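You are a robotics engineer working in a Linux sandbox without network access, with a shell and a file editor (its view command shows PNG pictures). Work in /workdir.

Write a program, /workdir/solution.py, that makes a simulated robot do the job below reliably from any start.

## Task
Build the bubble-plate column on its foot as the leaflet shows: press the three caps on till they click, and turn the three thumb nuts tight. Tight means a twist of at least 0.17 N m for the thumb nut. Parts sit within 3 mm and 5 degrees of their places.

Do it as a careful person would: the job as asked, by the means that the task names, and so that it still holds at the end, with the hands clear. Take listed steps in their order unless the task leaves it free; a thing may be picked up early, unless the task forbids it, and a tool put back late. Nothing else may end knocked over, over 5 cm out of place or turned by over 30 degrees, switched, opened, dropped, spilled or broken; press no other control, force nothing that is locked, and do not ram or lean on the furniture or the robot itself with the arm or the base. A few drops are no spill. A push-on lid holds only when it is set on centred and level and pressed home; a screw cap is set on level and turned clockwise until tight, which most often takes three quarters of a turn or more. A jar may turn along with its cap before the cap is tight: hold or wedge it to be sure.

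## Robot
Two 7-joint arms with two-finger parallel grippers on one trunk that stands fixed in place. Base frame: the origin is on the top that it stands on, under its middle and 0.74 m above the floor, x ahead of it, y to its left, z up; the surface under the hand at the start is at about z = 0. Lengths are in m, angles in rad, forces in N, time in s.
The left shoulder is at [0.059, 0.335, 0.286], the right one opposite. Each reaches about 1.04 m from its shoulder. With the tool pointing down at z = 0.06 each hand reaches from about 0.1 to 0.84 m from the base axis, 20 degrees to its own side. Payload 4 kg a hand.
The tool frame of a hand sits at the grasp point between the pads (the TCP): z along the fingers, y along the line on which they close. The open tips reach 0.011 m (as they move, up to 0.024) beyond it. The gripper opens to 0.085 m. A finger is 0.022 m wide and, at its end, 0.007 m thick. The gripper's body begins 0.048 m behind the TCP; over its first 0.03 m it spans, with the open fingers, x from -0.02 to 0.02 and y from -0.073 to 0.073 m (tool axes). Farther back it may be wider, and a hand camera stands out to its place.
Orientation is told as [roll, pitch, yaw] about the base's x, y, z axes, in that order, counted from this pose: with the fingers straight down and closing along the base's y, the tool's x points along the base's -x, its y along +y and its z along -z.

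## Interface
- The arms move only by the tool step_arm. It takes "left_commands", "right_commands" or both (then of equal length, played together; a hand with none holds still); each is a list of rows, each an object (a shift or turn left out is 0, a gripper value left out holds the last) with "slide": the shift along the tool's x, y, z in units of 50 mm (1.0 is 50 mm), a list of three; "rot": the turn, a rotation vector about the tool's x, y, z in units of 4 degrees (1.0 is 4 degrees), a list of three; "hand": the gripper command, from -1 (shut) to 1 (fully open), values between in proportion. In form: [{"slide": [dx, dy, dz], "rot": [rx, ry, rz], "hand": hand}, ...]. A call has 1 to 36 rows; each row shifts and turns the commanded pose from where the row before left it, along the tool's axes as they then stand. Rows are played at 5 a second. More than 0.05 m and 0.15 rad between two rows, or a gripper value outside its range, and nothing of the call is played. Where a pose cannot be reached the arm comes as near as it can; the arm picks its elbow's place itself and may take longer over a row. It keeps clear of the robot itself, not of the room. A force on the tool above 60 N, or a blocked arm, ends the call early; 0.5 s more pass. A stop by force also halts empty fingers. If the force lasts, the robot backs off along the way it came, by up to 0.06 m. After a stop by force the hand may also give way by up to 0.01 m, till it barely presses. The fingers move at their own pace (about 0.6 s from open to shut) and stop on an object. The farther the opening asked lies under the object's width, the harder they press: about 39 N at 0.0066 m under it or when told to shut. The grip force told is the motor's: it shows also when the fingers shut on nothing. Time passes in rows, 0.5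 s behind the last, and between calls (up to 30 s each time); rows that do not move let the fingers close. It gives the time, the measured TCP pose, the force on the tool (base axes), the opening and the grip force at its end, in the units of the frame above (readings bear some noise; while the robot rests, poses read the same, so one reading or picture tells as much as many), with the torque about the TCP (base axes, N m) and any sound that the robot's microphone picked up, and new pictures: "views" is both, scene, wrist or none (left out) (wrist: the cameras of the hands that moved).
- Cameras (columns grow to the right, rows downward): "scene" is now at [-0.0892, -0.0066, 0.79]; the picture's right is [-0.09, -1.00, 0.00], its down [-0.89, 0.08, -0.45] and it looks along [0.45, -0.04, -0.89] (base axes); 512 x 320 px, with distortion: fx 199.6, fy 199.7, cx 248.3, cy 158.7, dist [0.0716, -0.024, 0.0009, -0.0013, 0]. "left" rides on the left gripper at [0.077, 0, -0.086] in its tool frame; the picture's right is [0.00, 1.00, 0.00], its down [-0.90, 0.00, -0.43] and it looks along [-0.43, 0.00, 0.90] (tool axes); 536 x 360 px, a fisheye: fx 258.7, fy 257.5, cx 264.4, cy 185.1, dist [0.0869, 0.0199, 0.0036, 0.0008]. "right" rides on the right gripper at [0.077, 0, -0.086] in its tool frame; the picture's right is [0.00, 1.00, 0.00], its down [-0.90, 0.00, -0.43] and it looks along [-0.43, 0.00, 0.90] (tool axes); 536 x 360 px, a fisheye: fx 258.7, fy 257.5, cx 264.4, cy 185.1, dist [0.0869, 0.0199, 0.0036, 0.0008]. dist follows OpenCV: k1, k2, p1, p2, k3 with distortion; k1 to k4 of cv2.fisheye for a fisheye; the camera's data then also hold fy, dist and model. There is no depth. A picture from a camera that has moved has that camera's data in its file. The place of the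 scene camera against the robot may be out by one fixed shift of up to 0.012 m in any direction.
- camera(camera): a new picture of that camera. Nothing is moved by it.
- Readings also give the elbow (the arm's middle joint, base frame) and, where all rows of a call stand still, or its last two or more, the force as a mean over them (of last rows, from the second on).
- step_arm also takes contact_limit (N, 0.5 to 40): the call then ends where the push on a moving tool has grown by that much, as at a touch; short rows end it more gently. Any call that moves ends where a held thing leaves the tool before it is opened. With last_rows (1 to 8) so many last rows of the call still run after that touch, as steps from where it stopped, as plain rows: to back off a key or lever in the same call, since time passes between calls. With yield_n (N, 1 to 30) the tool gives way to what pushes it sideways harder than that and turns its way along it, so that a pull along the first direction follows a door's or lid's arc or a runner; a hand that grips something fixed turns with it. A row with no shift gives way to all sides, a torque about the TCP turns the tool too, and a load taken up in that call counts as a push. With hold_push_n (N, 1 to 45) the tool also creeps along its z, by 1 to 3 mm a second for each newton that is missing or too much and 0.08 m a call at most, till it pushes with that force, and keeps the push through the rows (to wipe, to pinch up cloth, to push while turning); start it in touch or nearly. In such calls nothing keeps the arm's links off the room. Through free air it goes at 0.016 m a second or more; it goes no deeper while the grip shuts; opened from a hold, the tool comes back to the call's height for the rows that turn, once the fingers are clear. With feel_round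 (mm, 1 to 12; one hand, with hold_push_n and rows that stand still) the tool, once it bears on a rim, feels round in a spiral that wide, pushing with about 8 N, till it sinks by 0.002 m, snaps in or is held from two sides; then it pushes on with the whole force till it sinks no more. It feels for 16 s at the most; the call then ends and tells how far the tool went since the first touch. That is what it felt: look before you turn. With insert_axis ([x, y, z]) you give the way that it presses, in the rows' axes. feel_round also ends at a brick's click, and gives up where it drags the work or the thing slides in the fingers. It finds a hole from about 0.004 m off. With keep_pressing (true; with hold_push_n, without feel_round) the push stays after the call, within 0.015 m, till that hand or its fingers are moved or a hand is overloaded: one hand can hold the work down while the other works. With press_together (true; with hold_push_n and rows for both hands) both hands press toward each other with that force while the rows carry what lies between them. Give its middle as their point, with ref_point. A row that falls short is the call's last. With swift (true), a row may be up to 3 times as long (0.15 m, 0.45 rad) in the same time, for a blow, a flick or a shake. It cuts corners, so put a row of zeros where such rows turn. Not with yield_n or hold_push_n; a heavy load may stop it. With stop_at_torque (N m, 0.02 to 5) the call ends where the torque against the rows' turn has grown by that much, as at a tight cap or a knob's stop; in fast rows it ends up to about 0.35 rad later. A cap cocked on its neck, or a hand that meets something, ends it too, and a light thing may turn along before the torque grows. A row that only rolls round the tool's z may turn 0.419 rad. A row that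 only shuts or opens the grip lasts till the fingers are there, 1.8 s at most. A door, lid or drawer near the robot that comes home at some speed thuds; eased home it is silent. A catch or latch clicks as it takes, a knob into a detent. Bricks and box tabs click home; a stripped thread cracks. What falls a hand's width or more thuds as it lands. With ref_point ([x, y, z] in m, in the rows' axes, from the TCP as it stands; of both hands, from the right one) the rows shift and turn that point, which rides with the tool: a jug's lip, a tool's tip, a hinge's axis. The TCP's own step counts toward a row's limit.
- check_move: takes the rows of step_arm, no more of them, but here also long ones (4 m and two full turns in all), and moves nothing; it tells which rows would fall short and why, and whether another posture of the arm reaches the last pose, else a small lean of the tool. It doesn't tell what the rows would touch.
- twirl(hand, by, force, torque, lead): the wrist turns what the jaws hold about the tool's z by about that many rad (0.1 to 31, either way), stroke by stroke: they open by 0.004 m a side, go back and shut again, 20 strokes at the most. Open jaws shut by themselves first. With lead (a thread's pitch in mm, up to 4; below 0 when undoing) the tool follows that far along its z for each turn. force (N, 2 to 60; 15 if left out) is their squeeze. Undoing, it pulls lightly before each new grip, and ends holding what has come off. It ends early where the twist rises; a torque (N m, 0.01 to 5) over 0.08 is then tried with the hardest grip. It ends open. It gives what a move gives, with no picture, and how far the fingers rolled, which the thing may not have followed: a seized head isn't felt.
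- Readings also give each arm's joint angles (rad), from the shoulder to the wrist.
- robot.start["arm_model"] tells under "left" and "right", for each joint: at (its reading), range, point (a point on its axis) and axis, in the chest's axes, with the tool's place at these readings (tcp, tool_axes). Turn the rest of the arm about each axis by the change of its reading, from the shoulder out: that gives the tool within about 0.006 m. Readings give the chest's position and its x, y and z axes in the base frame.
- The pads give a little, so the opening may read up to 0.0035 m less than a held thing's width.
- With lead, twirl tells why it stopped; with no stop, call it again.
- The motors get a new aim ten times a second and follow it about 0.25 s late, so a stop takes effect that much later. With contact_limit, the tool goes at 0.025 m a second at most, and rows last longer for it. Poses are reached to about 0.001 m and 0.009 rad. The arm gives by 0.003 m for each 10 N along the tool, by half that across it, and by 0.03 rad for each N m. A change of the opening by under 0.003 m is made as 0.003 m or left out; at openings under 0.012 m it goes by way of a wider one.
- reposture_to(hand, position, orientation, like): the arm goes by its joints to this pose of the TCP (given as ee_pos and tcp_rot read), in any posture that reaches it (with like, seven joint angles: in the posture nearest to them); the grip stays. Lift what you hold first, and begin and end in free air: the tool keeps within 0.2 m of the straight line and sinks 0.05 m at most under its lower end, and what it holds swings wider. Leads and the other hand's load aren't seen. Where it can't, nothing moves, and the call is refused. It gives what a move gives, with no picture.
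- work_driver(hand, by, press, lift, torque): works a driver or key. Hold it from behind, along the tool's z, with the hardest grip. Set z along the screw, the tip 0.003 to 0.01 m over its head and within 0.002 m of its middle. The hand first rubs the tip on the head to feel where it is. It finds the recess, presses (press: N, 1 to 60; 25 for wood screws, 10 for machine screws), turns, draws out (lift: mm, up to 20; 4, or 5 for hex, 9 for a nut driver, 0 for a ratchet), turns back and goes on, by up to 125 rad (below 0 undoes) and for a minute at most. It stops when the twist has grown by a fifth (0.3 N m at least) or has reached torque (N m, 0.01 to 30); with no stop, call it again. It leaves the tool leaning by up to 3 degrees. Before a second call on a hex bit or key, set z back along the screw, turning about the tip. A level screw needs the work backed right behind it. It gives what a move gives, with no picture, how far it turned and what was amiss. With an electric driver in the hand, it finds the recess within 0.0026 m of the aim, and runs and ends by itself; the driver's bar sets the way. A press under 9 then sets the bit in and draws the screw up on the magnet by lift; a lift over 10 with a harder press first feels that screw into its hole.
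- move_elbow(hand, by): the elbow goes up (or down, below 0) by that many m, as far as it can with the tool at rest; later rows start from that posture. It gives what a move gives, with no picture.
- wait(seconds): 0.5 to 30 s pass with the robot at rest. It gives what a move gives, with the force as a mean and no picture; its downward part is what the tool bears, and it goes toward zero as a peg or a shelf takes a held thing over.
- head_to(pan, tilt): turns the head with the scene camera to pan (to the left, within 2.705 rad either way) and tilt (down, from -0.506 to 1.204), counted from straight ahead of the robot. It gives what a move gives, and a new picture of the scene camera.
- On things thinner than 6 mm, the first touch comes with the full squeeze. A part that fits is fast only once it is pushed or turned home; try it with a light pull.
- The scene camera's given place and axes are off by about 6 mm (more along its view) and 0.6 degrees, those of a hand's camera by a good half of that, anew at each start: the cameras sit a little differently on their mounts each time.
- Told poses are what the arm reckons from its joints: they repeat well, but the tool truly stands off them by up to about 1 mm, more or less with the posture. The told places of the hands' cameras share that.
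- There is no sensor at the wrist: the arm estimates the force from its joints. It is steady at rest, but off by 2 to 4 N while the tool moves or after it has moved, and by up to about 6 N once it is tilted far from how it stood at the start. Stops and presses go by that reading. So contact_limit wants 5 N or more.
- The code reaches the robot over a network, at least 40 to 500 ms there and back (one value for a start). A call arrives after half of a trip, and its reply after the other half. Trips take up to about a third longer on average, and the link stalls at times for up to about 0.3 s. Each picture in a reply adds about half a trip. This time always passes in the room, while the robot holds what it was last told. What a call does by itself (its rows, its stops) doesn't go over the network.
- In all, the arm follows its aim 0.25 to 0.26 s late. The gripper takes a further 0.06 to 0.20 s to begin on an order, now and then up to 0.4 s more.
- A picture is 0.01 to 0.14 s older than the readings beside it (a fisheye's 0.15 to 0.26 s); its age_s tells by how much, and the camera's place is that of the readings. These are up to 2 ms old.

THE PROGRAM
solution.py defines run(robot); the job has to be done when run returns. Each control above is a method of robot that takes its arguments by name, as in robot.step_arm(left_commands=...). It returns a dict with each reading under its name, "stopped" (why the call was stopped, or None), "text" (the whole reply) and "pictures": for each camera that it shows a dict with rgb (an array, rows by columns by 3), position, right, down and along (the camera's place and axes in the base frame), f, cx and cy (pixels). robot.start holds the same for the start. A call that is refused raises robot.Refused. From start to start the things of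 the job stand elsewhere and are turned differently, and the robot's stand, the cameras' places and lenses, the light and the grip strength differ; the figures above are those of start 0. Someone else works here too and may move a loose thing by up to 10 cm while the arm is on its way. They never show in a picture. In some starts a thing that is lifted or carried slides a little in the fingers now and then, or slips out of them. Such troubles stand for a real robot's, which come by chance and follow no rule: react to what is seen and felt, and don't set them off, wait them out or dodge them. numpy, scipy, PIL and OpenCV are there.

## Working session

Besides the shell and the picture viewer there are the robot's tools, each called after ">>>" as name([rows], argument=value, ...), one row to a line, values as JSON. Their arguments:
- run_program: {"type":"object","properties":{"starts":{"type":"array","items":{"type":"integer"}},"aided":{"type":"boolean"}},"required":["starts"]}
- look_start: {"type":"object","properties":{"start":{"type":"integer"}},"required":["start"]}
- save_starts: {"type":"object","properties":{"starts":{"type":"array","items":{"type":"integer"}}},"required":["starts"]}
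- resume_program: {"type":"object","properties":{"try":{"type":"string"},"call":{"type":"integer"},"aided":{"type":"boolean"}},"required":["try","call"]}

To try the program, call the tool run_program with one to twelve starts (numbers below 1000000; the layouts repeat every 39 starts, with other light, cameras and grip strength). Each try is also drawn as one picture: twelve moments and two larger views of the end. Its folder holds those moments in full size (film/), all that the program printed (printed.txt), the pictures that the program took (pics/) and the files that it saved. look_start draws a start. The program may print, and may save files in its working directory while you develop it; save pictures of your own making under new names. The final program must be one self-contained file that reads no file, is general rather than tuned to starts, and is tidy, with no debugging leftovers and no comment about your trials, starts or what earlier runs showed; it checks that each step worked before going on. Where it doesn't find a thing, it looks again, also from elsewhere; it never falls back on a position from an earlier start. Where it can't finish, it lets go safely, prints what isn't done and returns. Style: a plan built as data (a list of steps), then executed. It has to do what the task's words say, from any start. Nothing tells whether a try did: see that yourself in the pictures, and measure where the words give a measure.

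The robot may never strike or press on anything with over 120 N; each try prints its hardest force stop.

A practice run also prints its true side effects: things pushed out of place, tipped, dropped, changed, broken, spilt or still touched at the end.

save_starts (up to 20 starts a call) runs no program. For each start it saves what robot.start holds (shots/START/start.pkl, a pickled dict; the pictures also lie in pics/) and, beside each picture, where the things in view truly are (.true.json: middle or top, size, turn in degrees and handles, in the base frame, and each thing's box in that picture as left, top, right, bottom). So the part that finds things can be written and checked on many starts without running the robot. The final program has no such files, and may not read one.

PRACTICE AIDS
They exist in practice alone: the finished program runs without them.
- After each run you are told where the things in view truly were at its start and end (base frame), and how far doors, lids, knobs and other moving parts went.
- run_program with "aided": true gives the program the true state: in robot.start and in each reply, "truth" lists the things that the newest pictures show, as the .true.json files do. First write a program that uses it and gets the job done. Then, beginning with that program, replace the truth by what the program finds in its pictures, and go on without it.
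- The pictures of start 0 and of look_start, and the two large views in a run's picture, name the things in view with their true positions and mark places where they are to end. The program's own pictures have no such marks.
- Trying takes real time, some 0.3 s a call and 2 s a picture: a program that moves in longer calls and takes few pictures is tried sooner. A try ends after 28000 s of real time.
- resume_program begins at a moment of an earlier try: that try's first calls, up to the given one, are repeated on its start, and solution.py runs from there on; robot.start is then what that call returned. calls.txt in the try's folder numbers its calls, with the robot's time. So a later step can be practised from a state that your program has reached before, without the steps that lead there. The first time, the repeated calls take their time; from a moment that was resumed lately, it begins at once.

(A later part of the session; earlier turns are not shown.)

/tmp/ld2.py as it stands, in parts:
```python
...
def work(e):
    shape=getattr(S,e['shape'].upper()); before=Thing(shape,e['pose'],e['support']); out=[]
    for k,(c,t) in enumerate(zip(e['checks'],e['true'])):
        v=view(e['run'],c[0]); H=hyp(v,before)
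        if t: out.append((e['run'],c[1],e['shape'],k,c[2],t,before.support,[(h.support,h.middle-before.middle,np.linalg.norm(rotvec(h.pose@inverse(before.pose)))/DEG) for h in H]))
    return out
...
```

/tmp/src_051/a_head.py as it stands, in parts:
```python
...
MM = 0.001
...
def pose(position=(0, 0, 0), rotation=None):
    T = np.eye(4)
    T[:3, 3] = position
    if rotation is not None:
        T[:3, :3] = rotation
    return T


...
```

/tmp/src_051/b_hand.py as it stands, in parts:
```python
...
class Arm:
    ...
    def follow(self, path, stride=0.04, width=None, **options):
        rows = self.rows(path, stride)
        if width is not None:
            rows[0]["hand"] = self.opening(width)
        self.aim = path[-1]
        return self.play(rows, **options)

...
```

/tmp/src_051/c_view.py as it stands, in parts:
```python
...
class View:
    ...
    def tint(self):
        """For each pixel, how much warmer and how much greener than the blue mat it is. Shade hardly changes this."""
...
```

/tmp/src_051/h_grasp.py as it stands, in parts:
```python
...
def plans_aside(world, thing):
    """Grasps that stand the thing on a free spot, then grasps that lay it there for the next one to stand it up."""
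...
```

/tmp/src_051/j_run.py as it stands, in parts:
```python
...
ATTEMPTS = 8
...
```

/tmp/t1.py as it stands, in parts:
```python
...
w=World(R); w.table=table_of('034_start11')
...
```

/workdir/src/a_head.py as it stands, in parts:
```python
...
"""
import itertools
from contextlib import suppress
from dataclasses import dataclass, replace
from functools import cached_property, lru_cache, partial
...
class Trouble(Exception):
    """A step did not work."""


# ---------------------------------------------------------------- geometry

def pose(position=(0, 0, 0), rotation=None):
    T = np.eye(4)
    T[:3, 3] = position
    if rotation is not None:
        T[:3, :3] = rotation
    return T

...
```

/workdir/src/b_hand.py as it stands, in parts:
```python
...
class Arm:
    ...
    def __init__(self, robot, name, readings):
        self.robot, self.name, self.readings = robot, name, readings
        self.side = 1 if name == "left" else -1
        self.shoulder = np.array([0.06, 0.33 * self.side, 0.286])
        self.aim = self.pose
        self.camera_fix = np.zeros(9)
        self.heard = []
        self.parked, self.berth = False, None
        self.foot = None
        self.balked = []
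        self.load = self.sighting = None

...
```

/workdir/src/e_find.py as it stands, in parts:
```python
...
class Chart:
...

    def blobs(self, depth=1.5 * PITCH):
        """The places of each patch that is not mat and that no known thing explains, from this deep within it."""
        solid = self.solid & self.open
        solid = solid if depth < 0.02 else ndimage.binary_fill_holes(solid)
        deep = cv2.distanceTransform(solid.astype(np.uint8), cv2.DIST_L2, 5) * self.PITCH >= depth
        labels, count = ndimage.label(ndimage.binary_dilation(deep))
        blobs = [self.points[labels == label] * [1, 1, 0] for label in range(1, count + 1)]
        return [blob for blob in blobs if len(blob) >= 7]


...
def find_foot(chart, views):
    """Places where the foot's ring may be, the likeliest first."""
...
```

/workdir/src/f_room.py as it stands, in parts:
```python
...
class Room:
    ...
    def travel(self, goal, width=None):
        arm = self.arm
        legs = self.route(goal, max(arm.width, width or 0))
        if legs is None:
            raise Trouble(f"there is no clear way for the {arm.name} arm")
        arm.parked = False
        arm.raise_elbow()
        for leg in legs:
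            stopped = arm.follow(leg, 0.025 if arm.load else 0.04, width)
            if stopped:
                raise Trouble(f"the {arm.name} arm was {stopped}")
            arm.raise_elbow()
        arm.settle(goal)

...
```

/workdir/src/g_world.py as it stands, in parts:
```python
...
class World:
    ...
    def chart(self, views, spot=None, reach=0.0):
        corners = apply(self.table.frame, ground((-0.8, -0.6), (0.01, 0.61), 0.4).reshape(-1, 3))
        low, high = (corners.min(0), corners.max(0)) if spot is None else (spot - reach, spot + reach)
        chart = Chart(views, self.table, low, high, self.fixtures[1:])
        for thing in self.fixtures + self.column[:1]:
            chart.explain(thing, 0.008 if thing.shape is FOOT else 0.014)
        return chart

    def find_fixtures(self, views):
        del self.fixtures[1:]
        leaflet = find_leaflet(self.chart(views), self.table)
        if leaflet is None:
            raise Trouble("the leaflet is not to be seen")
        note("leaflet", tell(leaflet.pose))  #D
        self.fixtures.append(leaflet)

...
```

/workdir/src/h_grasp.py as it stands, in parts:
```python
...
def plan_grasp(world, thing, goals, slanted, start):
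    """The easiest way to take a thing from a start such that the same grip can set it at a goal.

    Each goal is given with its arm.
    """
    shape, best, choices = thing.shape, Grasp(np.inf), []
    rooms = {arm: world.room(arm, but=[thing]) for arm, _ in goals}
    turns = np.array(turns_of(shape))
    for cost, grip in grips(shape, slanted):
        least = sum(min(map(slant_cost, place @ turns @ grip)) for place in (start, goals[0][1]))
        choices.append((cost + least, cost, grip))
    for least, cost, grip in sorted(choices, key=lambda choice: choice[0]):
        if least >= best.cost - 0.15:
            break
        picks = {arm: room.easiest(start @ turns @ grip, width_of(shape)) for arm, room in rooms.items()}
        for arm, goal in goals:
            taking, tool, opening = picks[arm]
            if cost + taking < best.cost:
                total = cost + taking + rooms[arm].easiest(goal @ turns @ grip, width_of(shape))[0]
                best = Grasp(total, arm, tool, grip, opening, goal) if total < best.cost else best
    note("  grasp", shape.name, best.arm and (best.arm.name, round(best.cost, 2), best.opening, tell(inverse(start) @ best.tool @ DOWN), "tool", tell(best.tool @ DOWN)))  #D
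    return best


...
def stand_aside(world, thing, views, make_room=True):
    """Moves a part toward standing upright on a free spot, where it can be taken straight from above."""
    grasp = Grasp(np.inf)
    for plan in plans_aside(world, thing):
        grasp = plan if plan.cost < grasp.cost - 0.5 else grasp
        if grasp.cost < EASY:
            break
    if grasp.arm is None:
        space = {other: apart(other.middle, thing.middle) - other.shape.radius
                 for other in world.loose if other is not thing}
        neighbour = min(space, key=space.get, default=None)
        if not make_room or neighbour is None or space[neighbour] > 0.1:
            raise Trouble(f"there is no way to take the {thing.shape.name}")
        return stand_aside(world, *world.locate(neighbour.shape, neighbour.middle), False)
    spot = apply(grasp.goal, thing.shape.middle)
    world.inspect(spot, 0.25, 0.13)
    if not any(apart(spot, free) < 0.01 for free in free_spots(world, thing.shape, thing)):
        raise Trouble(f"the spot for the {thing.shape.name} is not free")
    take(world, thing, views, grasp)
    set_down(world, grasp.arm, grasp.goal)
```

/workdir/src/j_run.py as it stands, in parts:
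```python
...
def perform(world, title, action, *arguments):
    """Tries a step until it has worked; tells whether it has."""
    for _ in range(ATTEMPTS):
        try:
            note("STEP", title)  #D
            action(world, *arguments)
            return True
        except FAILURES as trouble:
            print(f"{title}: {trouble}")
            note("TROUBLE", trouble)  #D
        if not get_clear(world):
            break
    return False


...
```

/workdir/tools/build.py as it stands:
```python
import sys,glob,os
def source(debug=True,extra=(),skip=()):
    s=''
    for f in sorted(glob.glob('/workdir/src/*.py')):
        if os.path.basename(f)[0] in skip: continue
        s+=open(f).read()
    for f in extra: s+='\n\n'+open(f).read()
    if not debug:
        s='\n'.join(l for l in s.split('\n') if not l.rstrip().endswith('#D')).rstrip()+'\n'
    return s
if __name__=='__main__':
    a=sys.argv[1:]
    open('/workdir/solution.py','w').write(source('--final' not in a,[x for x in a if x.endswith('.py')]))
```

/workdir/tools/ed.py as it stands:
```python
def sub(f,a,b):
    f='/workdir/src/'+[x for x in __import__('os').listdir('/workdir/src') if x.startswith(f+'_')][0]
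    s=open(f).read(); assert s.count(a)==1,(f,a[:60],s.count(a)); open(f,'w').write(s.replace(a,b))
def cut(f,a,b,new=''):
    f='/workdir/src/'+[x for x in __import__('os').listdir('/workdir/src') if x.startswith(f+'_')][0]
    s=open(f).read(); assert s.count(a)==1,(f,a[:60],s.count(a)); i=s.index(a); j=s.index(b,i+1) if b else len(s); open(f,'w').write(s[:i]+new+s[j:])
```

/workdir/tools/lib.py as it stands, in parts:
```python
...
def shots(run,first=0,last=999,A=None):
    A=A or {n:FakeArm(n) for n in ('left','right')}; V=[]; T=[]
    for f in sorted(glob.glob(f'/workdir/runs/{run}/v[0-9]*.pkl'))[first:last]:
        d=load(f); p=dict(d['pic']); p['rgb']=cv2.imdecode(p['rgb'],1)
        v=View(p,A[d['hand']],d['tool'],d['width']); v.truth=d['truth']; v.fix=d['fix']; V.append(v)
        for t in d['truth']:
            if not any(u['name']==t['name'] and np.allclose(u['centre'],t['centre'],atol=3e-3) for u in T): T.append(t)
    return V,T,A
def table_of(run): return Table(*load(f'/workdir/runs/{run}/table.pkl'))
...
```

View /workdir/v/a.png

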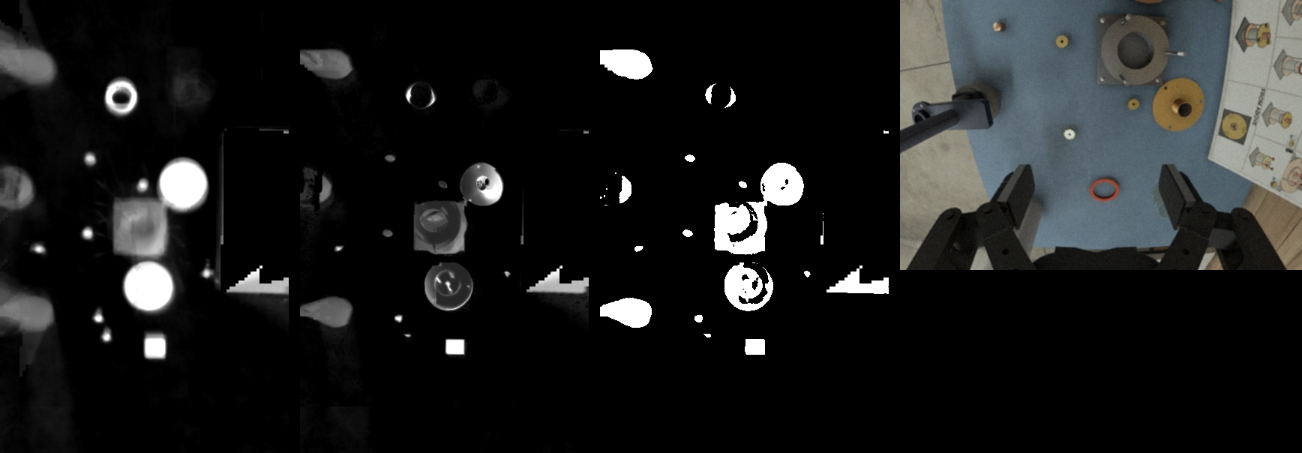

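```bash
cd /workdir; python3 - <<'EOF'
import sys; sys.path.insert(0,'tools')
from ed import *
sub('a','import itertools\n','import itertools\nimport time\n')
sub('a','''    """A step did not work."""
''','''    """A step did not work."""


def for_up_to(seconds, items):
    """The items, until the program has spent that much computing time on them."""
    end = time.process_time() + seconds
    for item in items:
        yield item
        if time.process_time() > end:
            return
''')
sub('h','for least, cost, grip in sorted(choices, key=lambda choice: choice[0]):','for least, cost, grip in for_up_to(45, sorted(choices, key=lambda choice: choice[0])):')
sub('h','for plan in plans_aside(world, thing):','for plan in for_up_to(180, plans_aside(world, thing)):')
sub('j','for _ in range(ATTEMPTS):','for _ in for_up_to(600, range(ATTEMPTS)):')
cut('e','    def blobs(self, depth','        deep = ','''    def blobs(self, depth=1.5 * PITCH):
        """The places of each patch that is not mat and that no known thing explains, from this deep within it."""
        solid = self.open & self.solid
        if depth > 0.02:
            solid = ndimage.binary_fill_holes(self.open & (self.tint[..., 0] > 0.22))
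''')
sub('b','''        self.parked, self.berth = False, None
''','''        self.parked, self.berth = False, None
        self.wary = False
''')
sub('f','''            stopped = arm.follow(leg, 0.025 if arm.load else 0.04, width)
            if stopped:
''','''            stopped = arm.follow(leg, 0.025 if arm.load else 0.04, width, **({"contact_limit": 20} if arm.wary else {}))
            if stopped:
                arm.wary |= "force" in stopped
''')
sub('j','''            action(world, *arguments)
            return True
''','''            action(world, *arguments)
            for arm in world.arms:
                arm.wary = False
            return True
''')
EOF
cat > /tmp/a7.py <<'EOF'
import sys; sys.path.insert(0,'/tmp')
from t1 import *
for run in sys.argv[1:]:
    V,T,A=shots(run,0,18); w.table=table_of(run); w.column=[]; w.find_fixtures(V)
    f=find_foot(w.chart(V),V); lf=[t for t in T if t['name']=='leaflet']
    print(run,np.round(w.fixtures[1].pose[:2,3],3),lf and lf[0]['centre'][:2],[(tuple(np.round(t.pose[:2,3]/MM)),round(t.support,2)) for t in f[:3]],flush=True)
EOF
(timeout 100 python3 /tmp/a7.py 052_start1042 052_start1038 052_start1018 052_start1030 045_start58 045_start47 045_start69 & timeout 100 python3 /tmp/a7.py 050_start70 050_start74 050_start75 050_start76 050_start77 045_start71 045_start72; wait); python3 tools/build.py --final; python3 tools/unused.py
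```

```text
050_start70 [ 0.649 -0.061] [0.657, -0.058] [((341.0, -52.0), 1.26), ((453.0, 138.0), 0.56), ((395.0, -224.0), 0.43)]
052_start1042 [0.653 0.061] [0.655, 0.056] [((337.0, 105.0), 1.03), ((375.0, 259.0), 0.63), ((443.0, -17.0), 0.49)]
052_start1038 [ 0.595 -0.006] [0.597, -0.005] [((339.0, 98.0), 1.3), ((315.0, 286.0), 0.6), ((359.0, -164.0), 0.4)]
050_start74 [0.501 0.205] [0.504, 0.207] [((183.0, 153.0), 1.08), ((301.0, 287.0), 0.55), ((207.0, -15.0), 0.39)]
052_start1018 [0.567 0.018] [0.573, 0.021] [((287.0, 151.0), 1.06), ((285.0, 37.0), 0.64), ((125.0, -177.0), 0.54)]
050_start75 [ 0.585 -0.036] [0.589, -0.038] [((289.0, -48.0), 1.19), ((323.0, 96.0), 0.54), ((377.0, -242.0), 0.5)]
052_start1030 [0.632 0.197] [0.636, 0.192] [((337.0, 149.0), 1.18), ((209.0, 457.0), 0.56), ((423.0, -5.0), 0.42)]
050_start76 [0.643 0.098] [0.646, 0.096] [((339.0, 95.0), 1.21), ((383.0, 261.0), 0.85), ((343.0, -249.0), 0.38)]
045_start58 [ 0.647 -0.008] [0.652, -0.007] [((339.0, 5.0), 1.22), ((469.0, 179.0), 0.69), ((403.0, -157.0), 0.34)]
050_start77 [0.591 0.111] [0.599, 0.113] [((287.0, 97.0), 1.22), ((415.0, -71.0), 0.49)]
045_start47 [ 0.624 -0.03 ] [0.631, -0.024] [((339.0, -2.0), 1.25), ((327.0, 182.0), 0.57), ((351.0, 200.0), 0.51)]
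045_start71 [ 0.647 -0.017] [0.652, -0.019] [((337.0, 3.0), 1.33), ((449.0, 129.0), 0.48), ((363.0, -173.0), 0.41)]
045_start69 [0.601 0.071] [0.606, 0.072] [((285.0, 53.0), 1.34), ((351.0, -207.0), 0.59), ((431.0, 125.0), 0.47)]
045_start72 [0.591 0.118] [0.597, 0.117] [((289.0, 48.0), 1.37), ((201.0, 304.0), 0.49), ((379.0, -128.0), 0.46)]
undefined set()
2103 lines
```

```bash
cd /workdir; rm -rf /tmp/src_053; cp -r src /tmp/src_053; cp solution.py /tmp/final_053.py
```

```text
(no output)
```

>>> run_program(starts=[1057,1077,1069,1081,1055,1059,1063,1067,1071,1075,1084,1088])

```text
start 1057: the program ran to its end; ended at 3094 s after 1364 calls; force stops 0; side effects: none; picture: runs/053_start1057/film.png
truly, at the start (base frame, m): bubble plate middle [0.296, 0.026, 0.014], turned -106.0 degrees; overflow pipe middle [0.279, 0.525, 0.024], turned -72.0 degrees; sight glass middle [0.115, 0.093, 0.035], turned 104.0 degrees; red gasket middle [0.335, -0.239, 0.005], turned 30.0 degrees; brass flange middle [0.111, -0.178, 0.018], turned 158.0 degrees; bubble cap middle [0.314, 0.254, 0.011], turned 27.0 degrees; bubble cap middle [0.424, 0.105, 0.011], turned -83.0 degrees; bubble cap middle [0.113, 0.195, 0.011], turned -121.0 degrees; thumb nut middle [0.406, 0.018, 0.008], turned 53.0 degrees; thumb nut middle [0.296, -0.114, 0.008], turned -89.0 degrees; thumb nut middle [0.36, -0.084, 0.008], turned -93.0 degrees; leaflet middle [0.573, 0.021, 0.133], turned -93.0 degrees; plate rest middle [0.35, 0.33, 0.009], turned -90.0 degrees; peg block middle [0.33, 0.47, 0.015], turned -90.0 degrees
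truly, at the end (base frame, m): bubble plate middle [0.29, 0.149, 0.057], turned -90.0 degrees; overflow pipe middle [0.29, 0.149, 0.057], turned -148.0 degrees; sight glass middle [0.29, 0.149, 0.085], turned 113.0 degrees; brass flange middle [0.29, 0.15, 0.141], turned 30.0 degrees; thumb nut middle [0.344, 0.15, 0.135], turned 135.0 degrees; thumb nut middle [0.263, 0.103, 0.135], turned -130.0 degrees; thumb nut middle [0.263, 0.197, 0.135], turned 10.0 degrees; label feeder middle [0.346, -0.865, 0.038], turned -90.0 degrees; yellow box middle [0.195, -0.895, 0.012], turned -85.0 degrees; copper cup middle [0.115, -0.895, 0.021], turned -90.0 degrees; peg block middle [0.33, 0.47, 0.015], turned -90.0 degrees; green box middle [0.16, -0.99, 0.014], turned 4.0 degrees
slide the flange onto the rods: the flange has slid off its place
getting clear: the flange does not go down into its place
The column is built: all three caps clicked and all three nuts are tight.

start 1077: the program ran to its end; ended at 3122 s after 1477 calls; force stops 0; side effects: none; picture: runs/053_start1077/film.png
truly, at the start (base frame, m): bubble plate middle [0.31, 0.297, 0.027], turned -17.0 degrees; overflow pipe middle [0.418, 0.182, 0.024], turned 48.0 degrees; sight glass middle [0.337, -0.339, 0.035], turned 70.0 degrees; red gasket middle [0.197, -0.112, 0.005], turned -169.0 degrees; brass flange middle [0.362, -0.153, 0.018], turned -21.0 degrees; bubble cap middle [0.185, 0.305, 0.011], turned 6.0 degrees; bubble cap middle [0.09, 0.133, 0.011], turned 102.0 degrees; bubble cap middle [0.456, 0.089, 0.011], turned 74.0 degrees; thumb nut middle [0.218, 0.025, 0.008], turned 10.0 degrees; thumb nut middle [0.275, 0.003, 0.008], turned 166.0 degrees;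 thumb nut middle [0.419, -0.328, 0.008], turned -145.0 degrees; leaflet middle [0.597, -0.005, 0.133], turned -92.0 degrees; plate rest middle [0.322, 0.271, 0.009], turned -106.0 degrees
truly, at the end (base frame, m): bubble plate middle [0.34, 0.1, 0.057], turned 150.0 degrees; overflow pipe middle [0.34, 0.1, 0.057], turned -131.0 degrees; sight glass middle [0.34, 0.1, 0.085], turned -173.0 degrees; brass flange middle [0.34, 0.1, 0.141], turned 30.0 degrees; thumb nut middle [0.313, 0.147, 0.135], turned 58.0 degrees; thumb nut middle [0.394, 0.1, 0.135], turned 152.0 degrees; thumb nut middle [0.313, 0.053, 0.135], turned -49.0 degrees; copper cup middle [0.165, -0.945, 0.021], turned -90.0 degrees; yellow box middle [0.245, -0.945, 0.012], turned -85.0 degrees; label feeder middle [0.396, -0.915, 0.038], turned -90.0 degrees
set nut 3 on its rod: the right arm was stopped in row 7 (right hand): the held thing left the tool; the commanded pose is now the measured one
The column is built: all three caps clicked and all three nuts are tight.

start 1069: the program ran to its end; ended at 3118 s after 1483 calls; force stops 0; side effects: none; picture: runs/053_start1069/film.png
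truly, at the start (base frame, m): bubble plate middle [0.209, 0.453, 0.009], turned 69.0 degrees; overflow pipe middle [0.238, 0.167, 0.024], turned -55.0 degrees; sight glass middle [0.104, 0.049, 0.035], turned 79.0 degrees; red gasket middle [0.144, -0.071, 0.005], turned -143.0 degrees; brass flange middle [0.41, 0.002, 0.018], turned -5.0 degrees; bubble cap middle [0.143, 0.143, 0.011], turned 83.0 degrees; bubble cap middle [0.462, 0.118, 0.011], turned 170.0 degrees; bubble cap middle [0.252, 0.04, 0.011], turned -133.0 degrees; thumb nut middle [0.366, -0.29, 0.008], turned -49.0 degrees; thumb nut middle [0.545, -0.139, 0.008], turned 128.0 degrees; thumb nut middle [0.447, -0.224, 0.008], turned 131.0 degrees; plate rest middle [0.4, 0.33, 0.009], turned -90.0 degrees; leaflet middle [0.636, 0.192, 0.133], turned -98.0 degrees
truly, at the end (base frame, m): bubble plate middle [0.34, 0.15, 0.057], turned 150.0 degrees; overflow pipe middle [0.34, 0.151, 0.057], turned 174.0 degrees; sight glass middle [0.339, 0.151, 0.085], turned 39.0 degrees; brass flange middle [0.34, 0.15, 0.141], turned 30.0 degrees; bubble cap middle [0.319, 0.151, 0.062], turned 0.0 degrees; bubble cap middle [0.35, 0.168, 0.062], turned 45.0 degrees; thumb nut middle [0.313, 0.103, 0.135], turned 33.0 degrees; thumb nut middle [0.394, 0.15, 0.135], turned 116.0 degrees; thumb nut middle [0.313, 0.197, 0.135], turned -126.0 degrees; copper cup middle [0.165, -0.895, 0.021], turned -90.0 degrees; yellow box middle [0.245, -0.895, 0.012], turned -85.0 degrees; label feeder middle [0.396, -0.865, 0.038], turned -90.0 degrees; green box middle [0.21, -0.99, 0.014], turned 4.0 degrees
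set cap 2 on its riser: the cap is no longer in its place
The column is built: all three caps clicked and all three nuts are tight.

start 1081: the program ran to its end; ended at 3233 s after 1588 calls; force stops 0; side effects: none; picture: runs/053_start1081/film.png
truly, at the start (base frame, m): bubble plate middle [0.363, 0.255, 0.027], turned -82.0 degrees; overflow pipe middle [0.515, 0.223, 0.024], turned -96.0 degrees; sight glass middle [0.459, -0.266, 0.035], turned 108.0 degrees; red gasket middle [0.288, -0.25, 0.005], turned -57.0 degrees; brass flange middle [0.455, -0.014, 0.018], turned -76.0 degrees; bubble cap middle [0.074, 0.158, 0.011], turned -39.0 degrees; bubble cap middle [0.232, 0.341, 0.011], turned -172.0 degrees; bubble cap middle [0.253, 0.391, 0.011], turned 41.0 degrees; thumb nut middle [0.347, -0.01, 0.008], turned -128.0 degrees; thumb nut middle [0.203, 0.118, 0.008], turned -137.0 degrees; thumb nut middle [0.208, -0.08, 0.008], turned 11.0 degrees; plate rest middle [0.363, 0.255, 0.009], turned -97.0 degrees; peg block middle [0.38, 0.42, 0.015], turned -90.0 degrees; leaflet middle [0.655, 0.056, 0.133], turned -88.0 degrees
truly, at the end (base frame, m): bubble plate middle [0.34, 0.099, 0.057], turned -90.0 degrees; sight glass middle [0.341, 0.1, 0.085], turned 175.0 degrees; brass flange middle [0.34, 0.1, 0.141], turned -90.0 degrees; thumb nut middle [0.394, 0.1, 0.135], turned 172.0 degrees; thumb nut middle [0.313, 0.147, 0.135], turned 122.0 degrees; thumb nut middle [0.313, 0.053, 0.135], turned 20.0 degrees; copper cup middle [0.165, -0.945, 0.021], turned -90.0 degrees; yellow box middle [0.245, -0.945, 0.012], turned -85.0 degrees; label feeder middle [0.396, -0.915, 0.038], turned -90.0 degrees
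set cap 2 on its riser: the cap is no longer in its place
The column is built: all three caps clicked and all three nuts are tight.

start 1055: the program ran to its end; ended at 2972 s after 1362 calls; force stops 0; side effects: none; picture: runs/053_start1055/film.png
truly, at the start (base frame, m): bubble plate middle [0.445, 0.157, 0.027], turned 5.0 degrees; overflow pipe middle [0.435, 0.372, 0.024], turned -86.0 degrees; sight glass middle [0.28, -0.183, 0.035], turned 1.0 degrees; red gasket middle [0.251, -0.34, 0.005], turned -154.0 degrees; brass flange middle [0.412, -0.2, 0.018], turned -10.0 degrees; bubble cap middle [0.241, 0.338, 0.011], turned -107.0 degrees; bubble cap middle [0.334, -0.097, 0.011], turned -86.0 degrees; bubble cap middle [0.207, 0.065, 0.011], turned -142.0 degrees; thumb nut middle [0.446, -0.079, 0.008], turned -97.0 degrees; thumb nut middle [0.235, -0.088, 0.008], turned 94.0 degrees; thumb nut middle [0.101, -0.12, 0.008], turned -106.0 degrees; plate rest middle [0.455, 0.17, 0.009], turned -91.0 degrees; leaflet middle [0.643, 0.003, 0.133], turned -89.0 degrees; peg block middle [0.38, 0.32, 0.015], turned -90.0 degrees
truly, at the end (base frame, m): bubble plate middle [0.339, 0.0, 0.057], turned 30.0 degrees; overflow pipe middle [0.34, 0.0, 0.057], turned 175.0 degrees; sight glass middle [0.339, -0.001, 0.085], turned 25.0 degrees; brass flange middle [0.34, 0.0, 0.141], turned 29.0 degrees; bubble cap middle [0.35, -0.018, 0.062], turned -95.0 degrees; bubble cap middle [0.35, 0.017, 0.062], turned -78.0 degrees; bubble cap middle [0.319, 0.0, 0.062], turned 89.0 degrees; thumb nut middle [0.394, 0.0, 0.135], turned -115.0 degrees; thumb nut middle [0.313, 0.047, 0.135], turned 37.0 degrees; thumb nut middle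 [0.313, -0.047, 0.135], turned -49.0 degrees
The column is built: all three caps clicked and all three nuts are tight.

start 1059: the program ran to its end; ended at 3345 s after 1720 calls; force stops 0; side effects: none; picture: runs/053_start1059/film.png
truly, at the start (base frame, m): bubble plate middle [0.414, 0.333, 0.027], turned 173.0 degrees; overflow pipe middle [0.169, 0.362, 0.024], turned -179.0 degrees; sight glass middle [0.16, 0.125, 0.035], turned 156.0 degrees; red gasket middle [0.241, -0.107, 0.005], turned 147.0 degrees; brass flange middle [0.395, -0.02, 0.018], turned -101.0 degrees; bubble cap middle [0.169, 0.223, 0.011], turned 75.0 degrees; bubble cap middle [0.249, 0.274, 0.011], turned -124.0 degrees; bubble cap middle [0.247, 0.575, 0.011], turned 37.0 degrees; thumb nut middle [0.268, 0.019, 0.008], turned 72.0 degrees; thumb nut middle [0.202, -0.265, 0.008], turned -61.0 degrees; thumb nut middle [0.089, -0.098, 0.008], turned 147.0 degrees; peg block middle [0.38, 0.47, 0.015], turned -90.0 degrees; plate rest middle [0.383, 0.331, 0.009], turned -109.0 degrees; leaflet middle [0.637, 0.239, 0.133], turned -92.0 degrees
truly, at the end (base frame, m): bubble plate middle [0.34, 0.15, 0.057], turned 150.0 degrees; overflow pipe middle [0.34, 0.15, 0.057], turned -55.0 degrees; sight glass middle [0.34, 0.15, 0.086], turned -159.0 degrees; brass flange middle [0.341, 0.15, 0.141], turned -90.0 degrees; bubble cap middle [0.35, 0.132, 0.062], turned -28.0 degrees; bubble cap middle [0.351, 0.167, 0.062], turned 71.0 degrees; bubble cap middle [0.32, 0.15, 0.062], turned -156.0 degrees; thumb nut middle [0.394, 0.15, 0.135], turned 80.0 degrees; thumb nut middle [0.313, 0.103, 0.135], turned 120.0 degrees; thumb nut middle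 [0.313, 0.197, 0.135], turned 127.0 degrees; copper cup middle [0.165, -0.895, 0.021], turned -90.0 degrees; yellow box middle [0.245, -0.895, 0.012], turned -85.0 degrees; label feeder middle [0.396, -0.865, 0.038], turned -90.0 degrees; green box middle [0.21, -0.99, 0.014], turned 4.0 degrees
set cap 2 on its riser: the cap is no longer in its place
stand the glass on the plate: the right arm was stopped in row 5 (right hand): the held thing left the tool; the commanded pose is now the measured one
The column is built: all three caps clicked and all three nuts are tight.

start 1063: the program ran to its end; ended at 2850 s after 1421 calls; force stops 0; side effects: none; picture: runs/053_start1063/film.png
truly, at the start (base frame, m): bubble plate middle [0.374, 0.22, 0.023], turned -18.0 degrees; overflow pipe middle [0.381, 0.518, 0.024], turned -15.0 degrees; sight glass middle [0.185, -0.139, 0.035], turned -111.0 degrees; red gasket middle [0.443, -0.347, 0.005], turned 127.0 degrees; brass flange middle [0.387, -0.108, 0.018], turned -86.0 degrees; bubble cap middle [0.227, 0.27, 0.011], turned 149.0 degrees; bubble cap middle [0.201, 0.124, 0.011], turned 161.0 degrees; bubble cap middle [0.452, 0.374, 0.011], turned 116.0 degrees; thumb nut middle [0.458, 0.035, 0.008], turned 46.0 degrees; thumb nut middle [0.239, -0.227, 0.008], turned 106.0 degrees; thumb nut middle [0.206, 0.038, 0.008], turned -154.0 degrees; plate rest middle [0.313, 0.234, 0.009], turned -87.0 degrees; leaflet middle [0.623, 0.148, 0.133], turned -80.0 degrees
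truly, at the end (base frame, m): bubble plate middle [0.34, 0.1, 0.057], turned -90.0 degrees; overflow pipe middle [0.34, 0.1, 0.057], turned -63.0 degrees; sight glass middle [0.339, 0.1, 0.085], turned -147.0 degrees; brass flange middle [0.34, 0.1, 0.141], turned -90.0 degrees; bubble cap middle [0.35, 0.082, 0.062], turned 17.0 degrees; thumb nut middle [0.394, 0.1, 0.135], turned -14.0 degrees; thumb nut middle [0.313, 0.053, 0.135], turned -122.0 degrees; thumb nut middle [0.313, 0.147, 0.135], turned 166.0 degrees; copper cup middle [0.165, -0.945, 0.021], turned -90.0 degrees; yellow box middle [0.245, -0.945, 0.012], turned -85.0 degrees; label feeder middle [0.396, -0.915, 0.038], turned -90.0 degrees
lay the gasket on the glass: the right arm was stopped in row 8 (right hand): the held thing left the tool; the commanded pose is now the measured one
The column is built: all three caps clicked and all three nuts are tight.

start 1067: the program ran to its end; ended at 2675 s after 1379 calls; force stops 0; side effects: none; picture: runs/053_start1067/film.png
truly, at the start (base frame, m): bubble plate middle [0.393, 0.194, 0.026], turned 94.0 degrees; overflow pipe middle [0.385, 0.412, 0.024], turned -102.0 degrees; sight glass middle [0.468, 0.02, 0.035], turned -100.0 degrees; red gasket middle [0.136, -0.137, 0.005], turned -12.0 degrees; brass flange middle [0.445, -0.171, 0.018], turned -100.0 degrees; bubble cap middle [0.315, 0.313, 0.011], turned -150.0 degrees; bubble cap middle [0.199, 0.105, 0.011], turned 42.0 degrees; bubble cap middle [0.203, 0.032, 0.011], turned -30.0 degrees; thumb nut middle [0.452, -0.275, 0.008], turned 100.0 degrees; thumb nut middle [0.36, -0.311, 0.008], turned 85.0 degrees; thumb nut middle [0.217, -0.027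, 0.008], turned -128.0 degrees; plate rest middle [0.41, 0.153, 0.009], turned -87.0 degrees; peg block middle [0.38, 0.32, 0.015], turned -90.0 degrees; leaflet middle [0.639, -0.007, 0.133], turned -92.0 degrees
truly, at the end (base frame, m): bubble plate middle [0.34, 0.0, 0.057], turned 150.0 degrees; sight glass middle [0.34, 0.0, 0.085], turned -107.0 degrees; brass flange middle [0.341, 0.0, 0.141], turned -90.0 degrees; thumb nut middle [0.313, 0.047, 0.135], turned -3.0 degrees; thumb nut middle [0.313, -0.047, 0.135], turned 5.0 degrees; thumb nut middle [0.394, 0.0, 0.135], turned -109.0 degrees
The column is built: all three caps clicked and all three nuts are tight.

start 1071: the program ran to its end; ended at 3126 s after 1377 calls; force stops 0; side effects: none; picture: runs/053_start1071/film.png
truly, at the start (base frame, m): bubble plate middle [0.431, 0.159, 0.025], turned -122.0 degrees; overflow pipe middle [0.475, 0.322, 0.024], turned -122.0 degrees; sight glass middle [0.215, -0.194, 0.035], turned -8.0 degrees; red gasket middle [0.378, -0.338, 0.005], turned -162.0 degrees; brass flange middle [0.4, -0.169, 0.018], turned -104.0 degrees; bubble cap middle [0.449, -0.024, 0.011], turned -93.0 degrees; bubble cap middle [0.166, 0.211, 0.011], turned -6.0 degrees; bubble cap middle [0.455, 0.414, 0.011], turned -27.0 degrees; thumb nut middle [0.153, 0.008, 0.008], turned 34.0 degrees; thumb nut middle [0.469, -0.309, 0.008], turned -46.0 degrees; thumb nut middle [0.529, -0.317, 0.008], turned 68.0 degrees; plate rest middle [0.403, 0.202, 0.009], turned -78.0 degrees; leaflet middle [0.636, -0.007, 0.133], turned -91.0 degrees; peg block middle [0.38, 0.32, 0.015], turned -90.0 degrees
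truly, at the end (base frame, m): bubble plate middle [0.34, 0.001, 0.057], turned -90.0 degrees; sight glass middle [0.34, 0.001, 0.085], turned -8.0 degrees; brass flange middle [0.34, -0.001, 0.141], turned -90.0 degrees; thumb nut middle [0.394, 0.0, 0.135], turned -44.0 degrees; thumb nut middle [0.313, 0.047, 0.135], turned -165.0 degrees; thumb nut middle [0.313, -0.047, 0.135], turned 38.0 degrees
The column is built: all three caps clicked and all three nuts are tight.

start 1075: the program ran to its end; ended at 2613 s after 1279 calls; force stops 0; side effects: none; picture: runs/053_start1075/film.png
truly, at the start (base frame, m): bubble plate middle [0.251, 0.227, 0.025], turned 56.0 degrees; overflow pipe middle [0.387, 0.402, 0.024], turned -144.0 degrees; sight glass middle [0.24, -0.065, 0.035], turned -6.0 degrees; red gasket middle [0.329, -0.252, 0.005], turned 33.0 degrees; brass flange middle [0.379, -0.097, 0.018], turned -99.0 degrees; bubble cap middle [0.115, 0.102, 0.011], turned 116.0 degrees; bubble cap middle [0.159, -0.021, 0.011], turned 100.0 degrees; bubble cap middle [0.45, 0.149, 0.011], turned -23.0 degrees; thumb nut middle [0.436, -0.252, 0.008], turned 117.0 degrees; thumb nut middle [0.05, -0.093, 0.008], turned -161.0 degrees; thumb nut middle [0.443, -0.201, 0.008], turned -33.0 degrees; leaflet middle [0.606, 0.106, 0.133], turned -90.0 degrees; plate rest middle [0.302, 0.24, 0.009], turned -61.0 degrees
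truly, at the end (base frame, m): bubble plate middle [0.29, 0.099, 0.057], turned 30.0 degrees; overflow pipe middle [0.29, 0.1, 0.057], turned -80.0 degrees; sight glass middle [0.29, 0.099, 0.085], turned 118.0 degrees; brass flange middle [0.29, 0.1, 0.141], turned -90.0 degrees; bubble cap middle [0.27, 0.099, 0.062], turned -20.0 degrees; bubble cap middle [0.3, 0.082, 0.062], turned 144.0 degrees; bubble cap middle [0.3, 0.117, 0.062], turned -156.0 degrees; thumb nut middle [0.263, 0.053, 0.135], turned 66.0 degrees; thumb nut middle [0.344, 0.1, 0.135], turned -107.0 degrees; thumb nut middle [0.263, 0.147, 0.135], turned -180.0 degrees; label feeder middle [0.346, -0.915, 0.038], turned -90.0 degrees; yellow box middle [0.195, -0.945, 0.012], turned -85.0 degrees; copper cup middle [0.115, -0.945, 0.021], turned -90.0 degrees
The column is built: all three caps clicked and all three nuts are tight.

start 1084: the program ran to its end; ended at 2937 s after 1337 calls; force stops 0; side effects: none; picture: runs/053_start1084/film.png
truly, at the start (base frame, m): bubble plate middle [0.451, 0.135, 0.024], turned 28.0 degrees; overflow pipe middle [0.438, -0.009, 0.024], turned -72.0 degrees; sight glass middle [0.219, -0.217, 0.035], turned -105.0 degrees; red gasket middle [0.248, -0.378, 0.005], turned -150.0 degrees; brass flange middle [0.408, -0.221, 0.018], turned -65.0 degrees; bubble cap middle [0.494, 0.019, 0.011], turned -61.0 degrees; bubble cap middle [0.322, 0.246, 0.011], turned 80.0 degrees; bubble cap middle [0.312, 0.072, 0.011], turned -83.0 degrees; thumb nut middle [0.344, -0.421, 0.008], turned -116.0 degrees; thumb nut middle [0.486, -0.374, 0.008], turned -82.0 degrees; thumb nut middle [0.477, -0.431, 0.008], turned -148.0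 degrees; leaflet middle [0.657, -0.058, 0.133], turned -88.0 degrees; plate rest middle [0.4, 0.142, 0.009], turned -101.0 degrees
truly, at the end (base frame, m): bubble plate middle [0.34, -0.05, 0.057], turned 30.0 degrees; overflow pipe middle [0.34, -0.05, 0.057], turned -43.0 degrees; sight glass middle [0.34, -0.05, 0.085], turned -25.0 degrees; brass flange middle [0.34, -0.05, 0.141], turned 30.0 degrees; bubble cap middle [0.32, -0.05, 0.062], turned -63.0 degrees; bubble cap middle [0.351, -0.068, 0.062], turned -127.0 degrees; bubble cap middle [0.351, -0.032, 0.062], turned -119.0 degrees; thumb nut middle [0.313, -0.003, 0.135], turned -9.0 degrees; thumb nut middle [0.394, -0.05, 0.135], turned -130.0 degrees; thumb nut middle [0.313, -0.097, 0.135], turned -133.0 degrees
The column is built: all three caps clicked and all three nuts are tight.

start 1088: the program ran to its end; ended at 4207 s after 2074 calls; force stops 0; side effects: none; picture: runs/053_start1088/film.png
truly, at the start (base frame, m): bubble plate middle [0.297, 0.29, 0.027], turned 161.0 degrees; overflow pipe middle [0.142, 0.391, 0.024], turned -74.0 degrees; sight glass middle [0.389, -0.1, 0.035], turned -132.0 degrees; red gasket middle [0.048, -0.179, 0.005], turned 132.0 degrees; brass flange middle [0.221, -0.015, 0.018], turned 98.0 degrees; bubble cap middle [0.292, 0.431, 0.011], turned -138.0 degrees; bubble cap middle [0.186, 0.295, 0.011], turned 152.0 degrees; bubble cap middle [0.144, 0.488, 0.011], turned -128.0 degrees; thumb nut middle [0.337, 0.143, 0.008], turned -151.0 degrees; thumb nut middle [0.067, 0.056, 0.008], turned 130.0 degrees; thumb nut middle [0.267, -0.145, 0.008], turned 159.0 degrees; leaflet middle [0.504, 0.207, 0.133], turned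 -91.0 degrees; plate rest middle [0.301, 0.321, 0.009], turned -89.0 degrees; peg block middle [0.23, 0.47, 0.015], turned -90.0 degrees
truly, at the end (base frame, m): bubble plate middle [0.19, 0.15, 0.057], turned 150.0 degrees; overflow pipe middle [0.189, 0.15, 0.057], turned 51.0 degrees; sight glass middle [0.19, 0.15, 0.085], turned -44.0 degrees; brass flange middle [0.19, 0.15, 0.141], turned 30.0 degrees; bubble cap middle [0.2, 0.168, 0.062], turned 146.0 degrees; bubble cap middle [0.2, 0.132, 0.062], turned -149.0 degrees; bubble cap middle [0.169, 0.15, 0.062], turned 127.0 degrees; thumb nut middle [0.244, 0.15, 0.135], turned 26.0 degrees; thumb nut middle [0.163, 0.197, 0.135], turned 2.0 degrees; thumb nut middle [0.163, 0.103, 0.135], turned 137.0 degrees; label feeder middle [0.246, -0.865, 0.038], turned -90.0 degrees; yellow box middle [0.095, -0.895, 0.012], turned -85.0 degrees; peg block middle [0.23, 0.47, 0.015], turned -90.0 degrees; copper cup middle [0.015, -0.895, 0.021], turned -90.0 degrees; blue box middle [0.2, -0.995, 0.016], turned -2.0 degrees
The column is built: all three caps clicked and all three nuts are tight.
```

```bash
cd /workdir; cmp solution.py /tmp/final_053.py && echo same; ls runs | tail -30; ls runs/053_start1059 runs/053_start1059/film; cat tools/lib.py | head -60
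```

```text
same
050_start74
050_start75
050_start76
050_start77
051_start1014
051_start1018
051_start1022
051_start1026
051_start1030
051_start1034
051_start1038
051_start1042
051_start1046
051_start1050
052_start1018
052_start1030
052_start1038
052_start1042
053_start1055
053_start1057
053_start1059
053_start1063
053_start1067
053_start1069
053_start1071
053_start1075
053_start1077
053_start1081
053_start1084
053_start1088
runs/053_start1059:
calls.txt
film
film.png
pics
printed.txt
solution.py

runs/053_start1059/film:
00_0s.png
01_81s.png
02_141s.png
03_280s.png
04_561s.png
05_859s.png
06_1059s.png
07_1455s.png
08_1998s.png
09_2612s.png
10_2899s.png
11_3345s.png
import os; os.environ['OMP_NUM_THREADS']='1'; os.environ['OPENBLAS_NUM_THREADS']='1'
import sys,pickle,time,glob; sys.path.insert(0,'/workdir/tools')
import build
open('/tmp/sol_%d.py'%os.getpid(),'w').write(build.source()); sys.path.insert(0,'/tmp')
S=__import__('sol_%d'%os.getpid()); globals().update({k:v for k,v in vars(S).items() if not k.startswith('__')})
np.set_printoptions(precision=4,suppress=True,linewidth=200); cv2.setNumThreads(1)
def load(f): return pickle.load(open(f,'rb'))
def tile(ims,n):
    ims=list(ims)
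    while len(ims)%n: ims.append(ims[0]*0)
    return np.vstack([np.hstack(ims[i:i+n]) for i in range(0,len(ims),n)])
def save(im,name='a'): cv2.imwrite(f'/workdir/v/{name}.png',np.ascontiguousarray(np.clip(im,0,255).astype(np.uint8)[...,::-1]))
class FakeArm:
    def __init__(s,n): s.name=n; s.camera_fix=np.zeros(9)
def survey(f):
    d=load(f if f.endswith('pkl') else f'/workdir/runs/{f}/survey.pkl'); A={n:FakeArm(n) for n in ('left','right')}
    return [View(v['pic'],A[v['hand']],v['tool'],v['width']) for v in d['views']],d['truth'],A,d
NAMES={'bubble plate':'PLATE','overflow pipe':'PIPE','sight glass':'GLASS','red gasket':'GASKET','brass flange':'FLANGE','bubble cap':'CAP','thumb nut':'NUT','leaflet':'LEAFLET'}
def overlay(view,things,others=(),size=400,pad=10,col=(0,255,0)):
    o=[outline(t,view,[x for x in list(things)+list(others) if x is not t]) for t in things]
    px=np.vstack([x[1] for x in o]); nr=np.vstack([x[2] for x in o])
    if len(px)==0: return np.zeros((size,size,3),np.uint8)
    c=(px.min(0)+px.max(0))/2; z=size/(np.ptp(px,axis=0).max()+2*pad)
    M=np.array([[z,0,size/2-z*c[0]],[0,z,size/2-z*c[1]]]); im=cv2.warpAffine(view.lens['rgb'],M,(size,size),flags=cv2.INTER_CUBIC)
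    off,ok=nearest_edges(view,px,nr,1.5)
    for p,f,k in zip(px,off,ok):
        q=p*z+M[:,2]; cv2.circle(im,(int(q[0]*16),int(q[1]*16)),18,col if k and abs(f)<0.6 else (255,0,255),-1,cv2.LINE_AA,4)
    return im[::-1,::-1]
def shots(run,first=0,last=999,A=None):
    A=A or {n:FakeArm(n) for n in ('left','right')}; V=[]; T=[]
    for f in sorted(glob.glob(f'/workdir/runs/{run}/v[0-9]*.pkl'))[first:last]:
        d=load(f); p=dict(d['pic']); p['rgb']=cv2.imdecode(p['rgb'],1)
        v=View(p,A[d['hand']],d['tool'],d['width']); v.truth=d['truth']; v.fix=d['fix']; V.append(v)
        for t in d['truth']:
            if not any(u['name']==t['name'] and np.allclose(u['centre'],t['centre'],atol=3e-3) for u in T): T.append(t)
    return V,T,A
def table_of(run): return Table(*load(f'/workdir/runs/{run}/table.pkl'))
def fl(im): return np.ascontiguousarray(im.transpose(1,0,*range(2,im.ndim))[::-1,::-1])
```

```bash
cd /workdir; python3 - <<'E'
import cv2,glob,numpy as np
rs=sorted(glob.glob('runs/053_start*'))
for k in range(4):
    rows=[]
    for r in rs[3*k:3*k+3]:
        fs=sorted(glob.glob(r+'/film/*.png'))
        a=cv2.imread(fs[0]); b=cv2.imread(fs[-1])
        if k==0: print(r,a.shape,b.shape,len(fs))
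        im=np.hstack([a,b]); cv2.putText(im,r[-4:],(10,30),0,1,(0,0,255),2)
        rows.append(im)
    cv2.imwrite(f'v/end{k}.png',np.vstack(rows))
E
```

```text
runs/053_start1055 (400, 640, 3) (400, 640, 3) 12
runs/053_start1057 (400, 640, 3) (400, 640, 3) 12
runs/053_start1059 (400, 640, 3) (400, 640, 3) 12
```

View /workdir/runs/053_start1059/film.png

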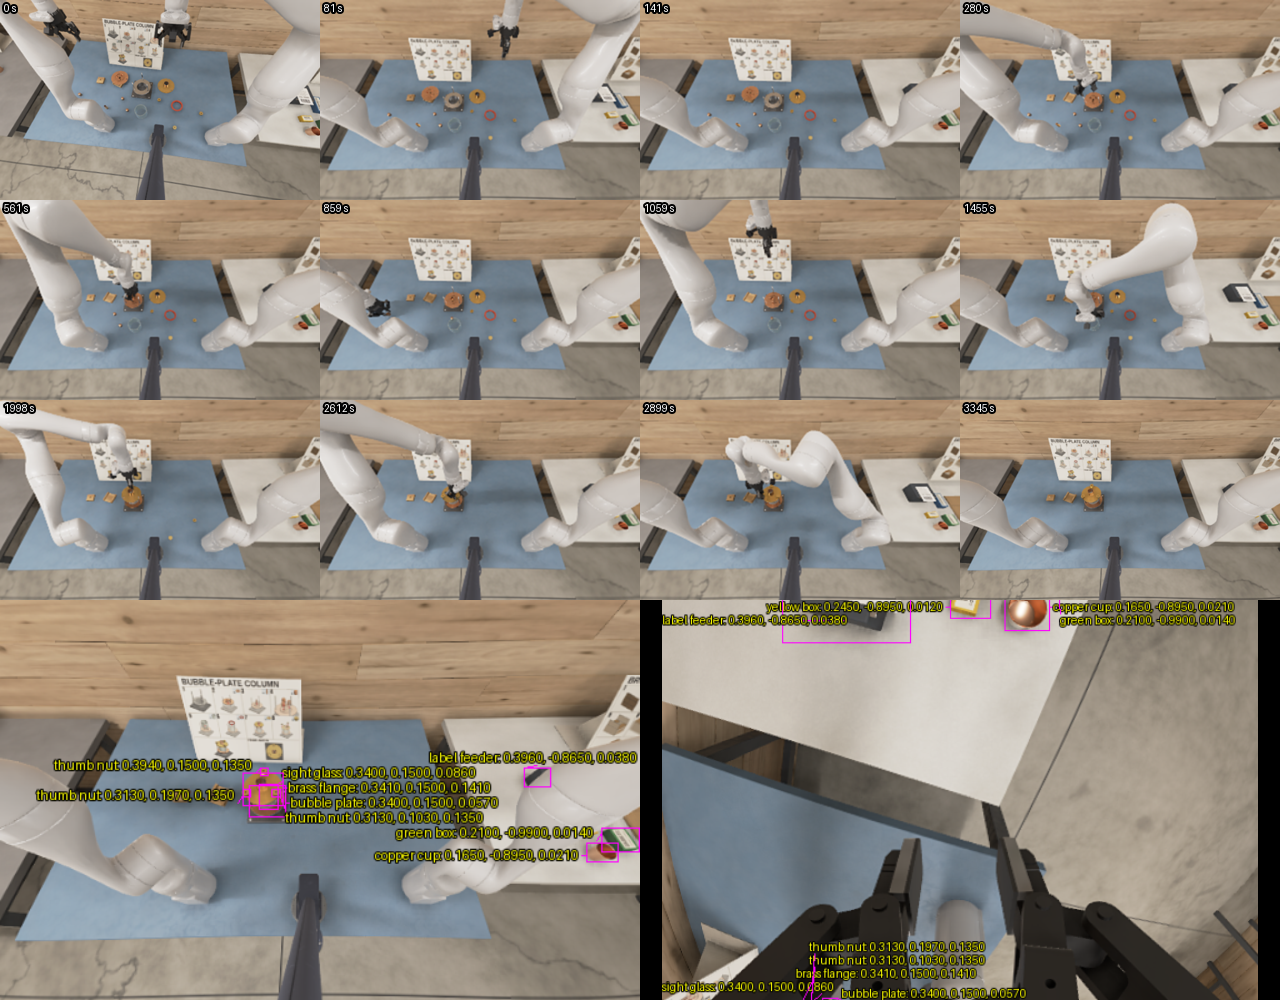

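```bash
cd /workdir; python3 - <<'E'
import cv2,glob,numpy as np
rs=sorted(glob.glob('runs/053_start*'))
for k in range(4):
    rows=[]
    for r in rs[3*k:3*k+3]:
        fs=sorted(glob.glob(r+'/film/*.png'))
        a=cv2.imread(fs[1]); b=cv2.imread(fs[-1])
        im=np.hstack([a,b]); cv2.putText(im,r[-4:],(10,30),0,1,(0,0,255),2)
        rows.append(im)
    cv2.imwrite(f'v/end{k}.png',np.vstack(rows))
E
```

```text
(no output)
```

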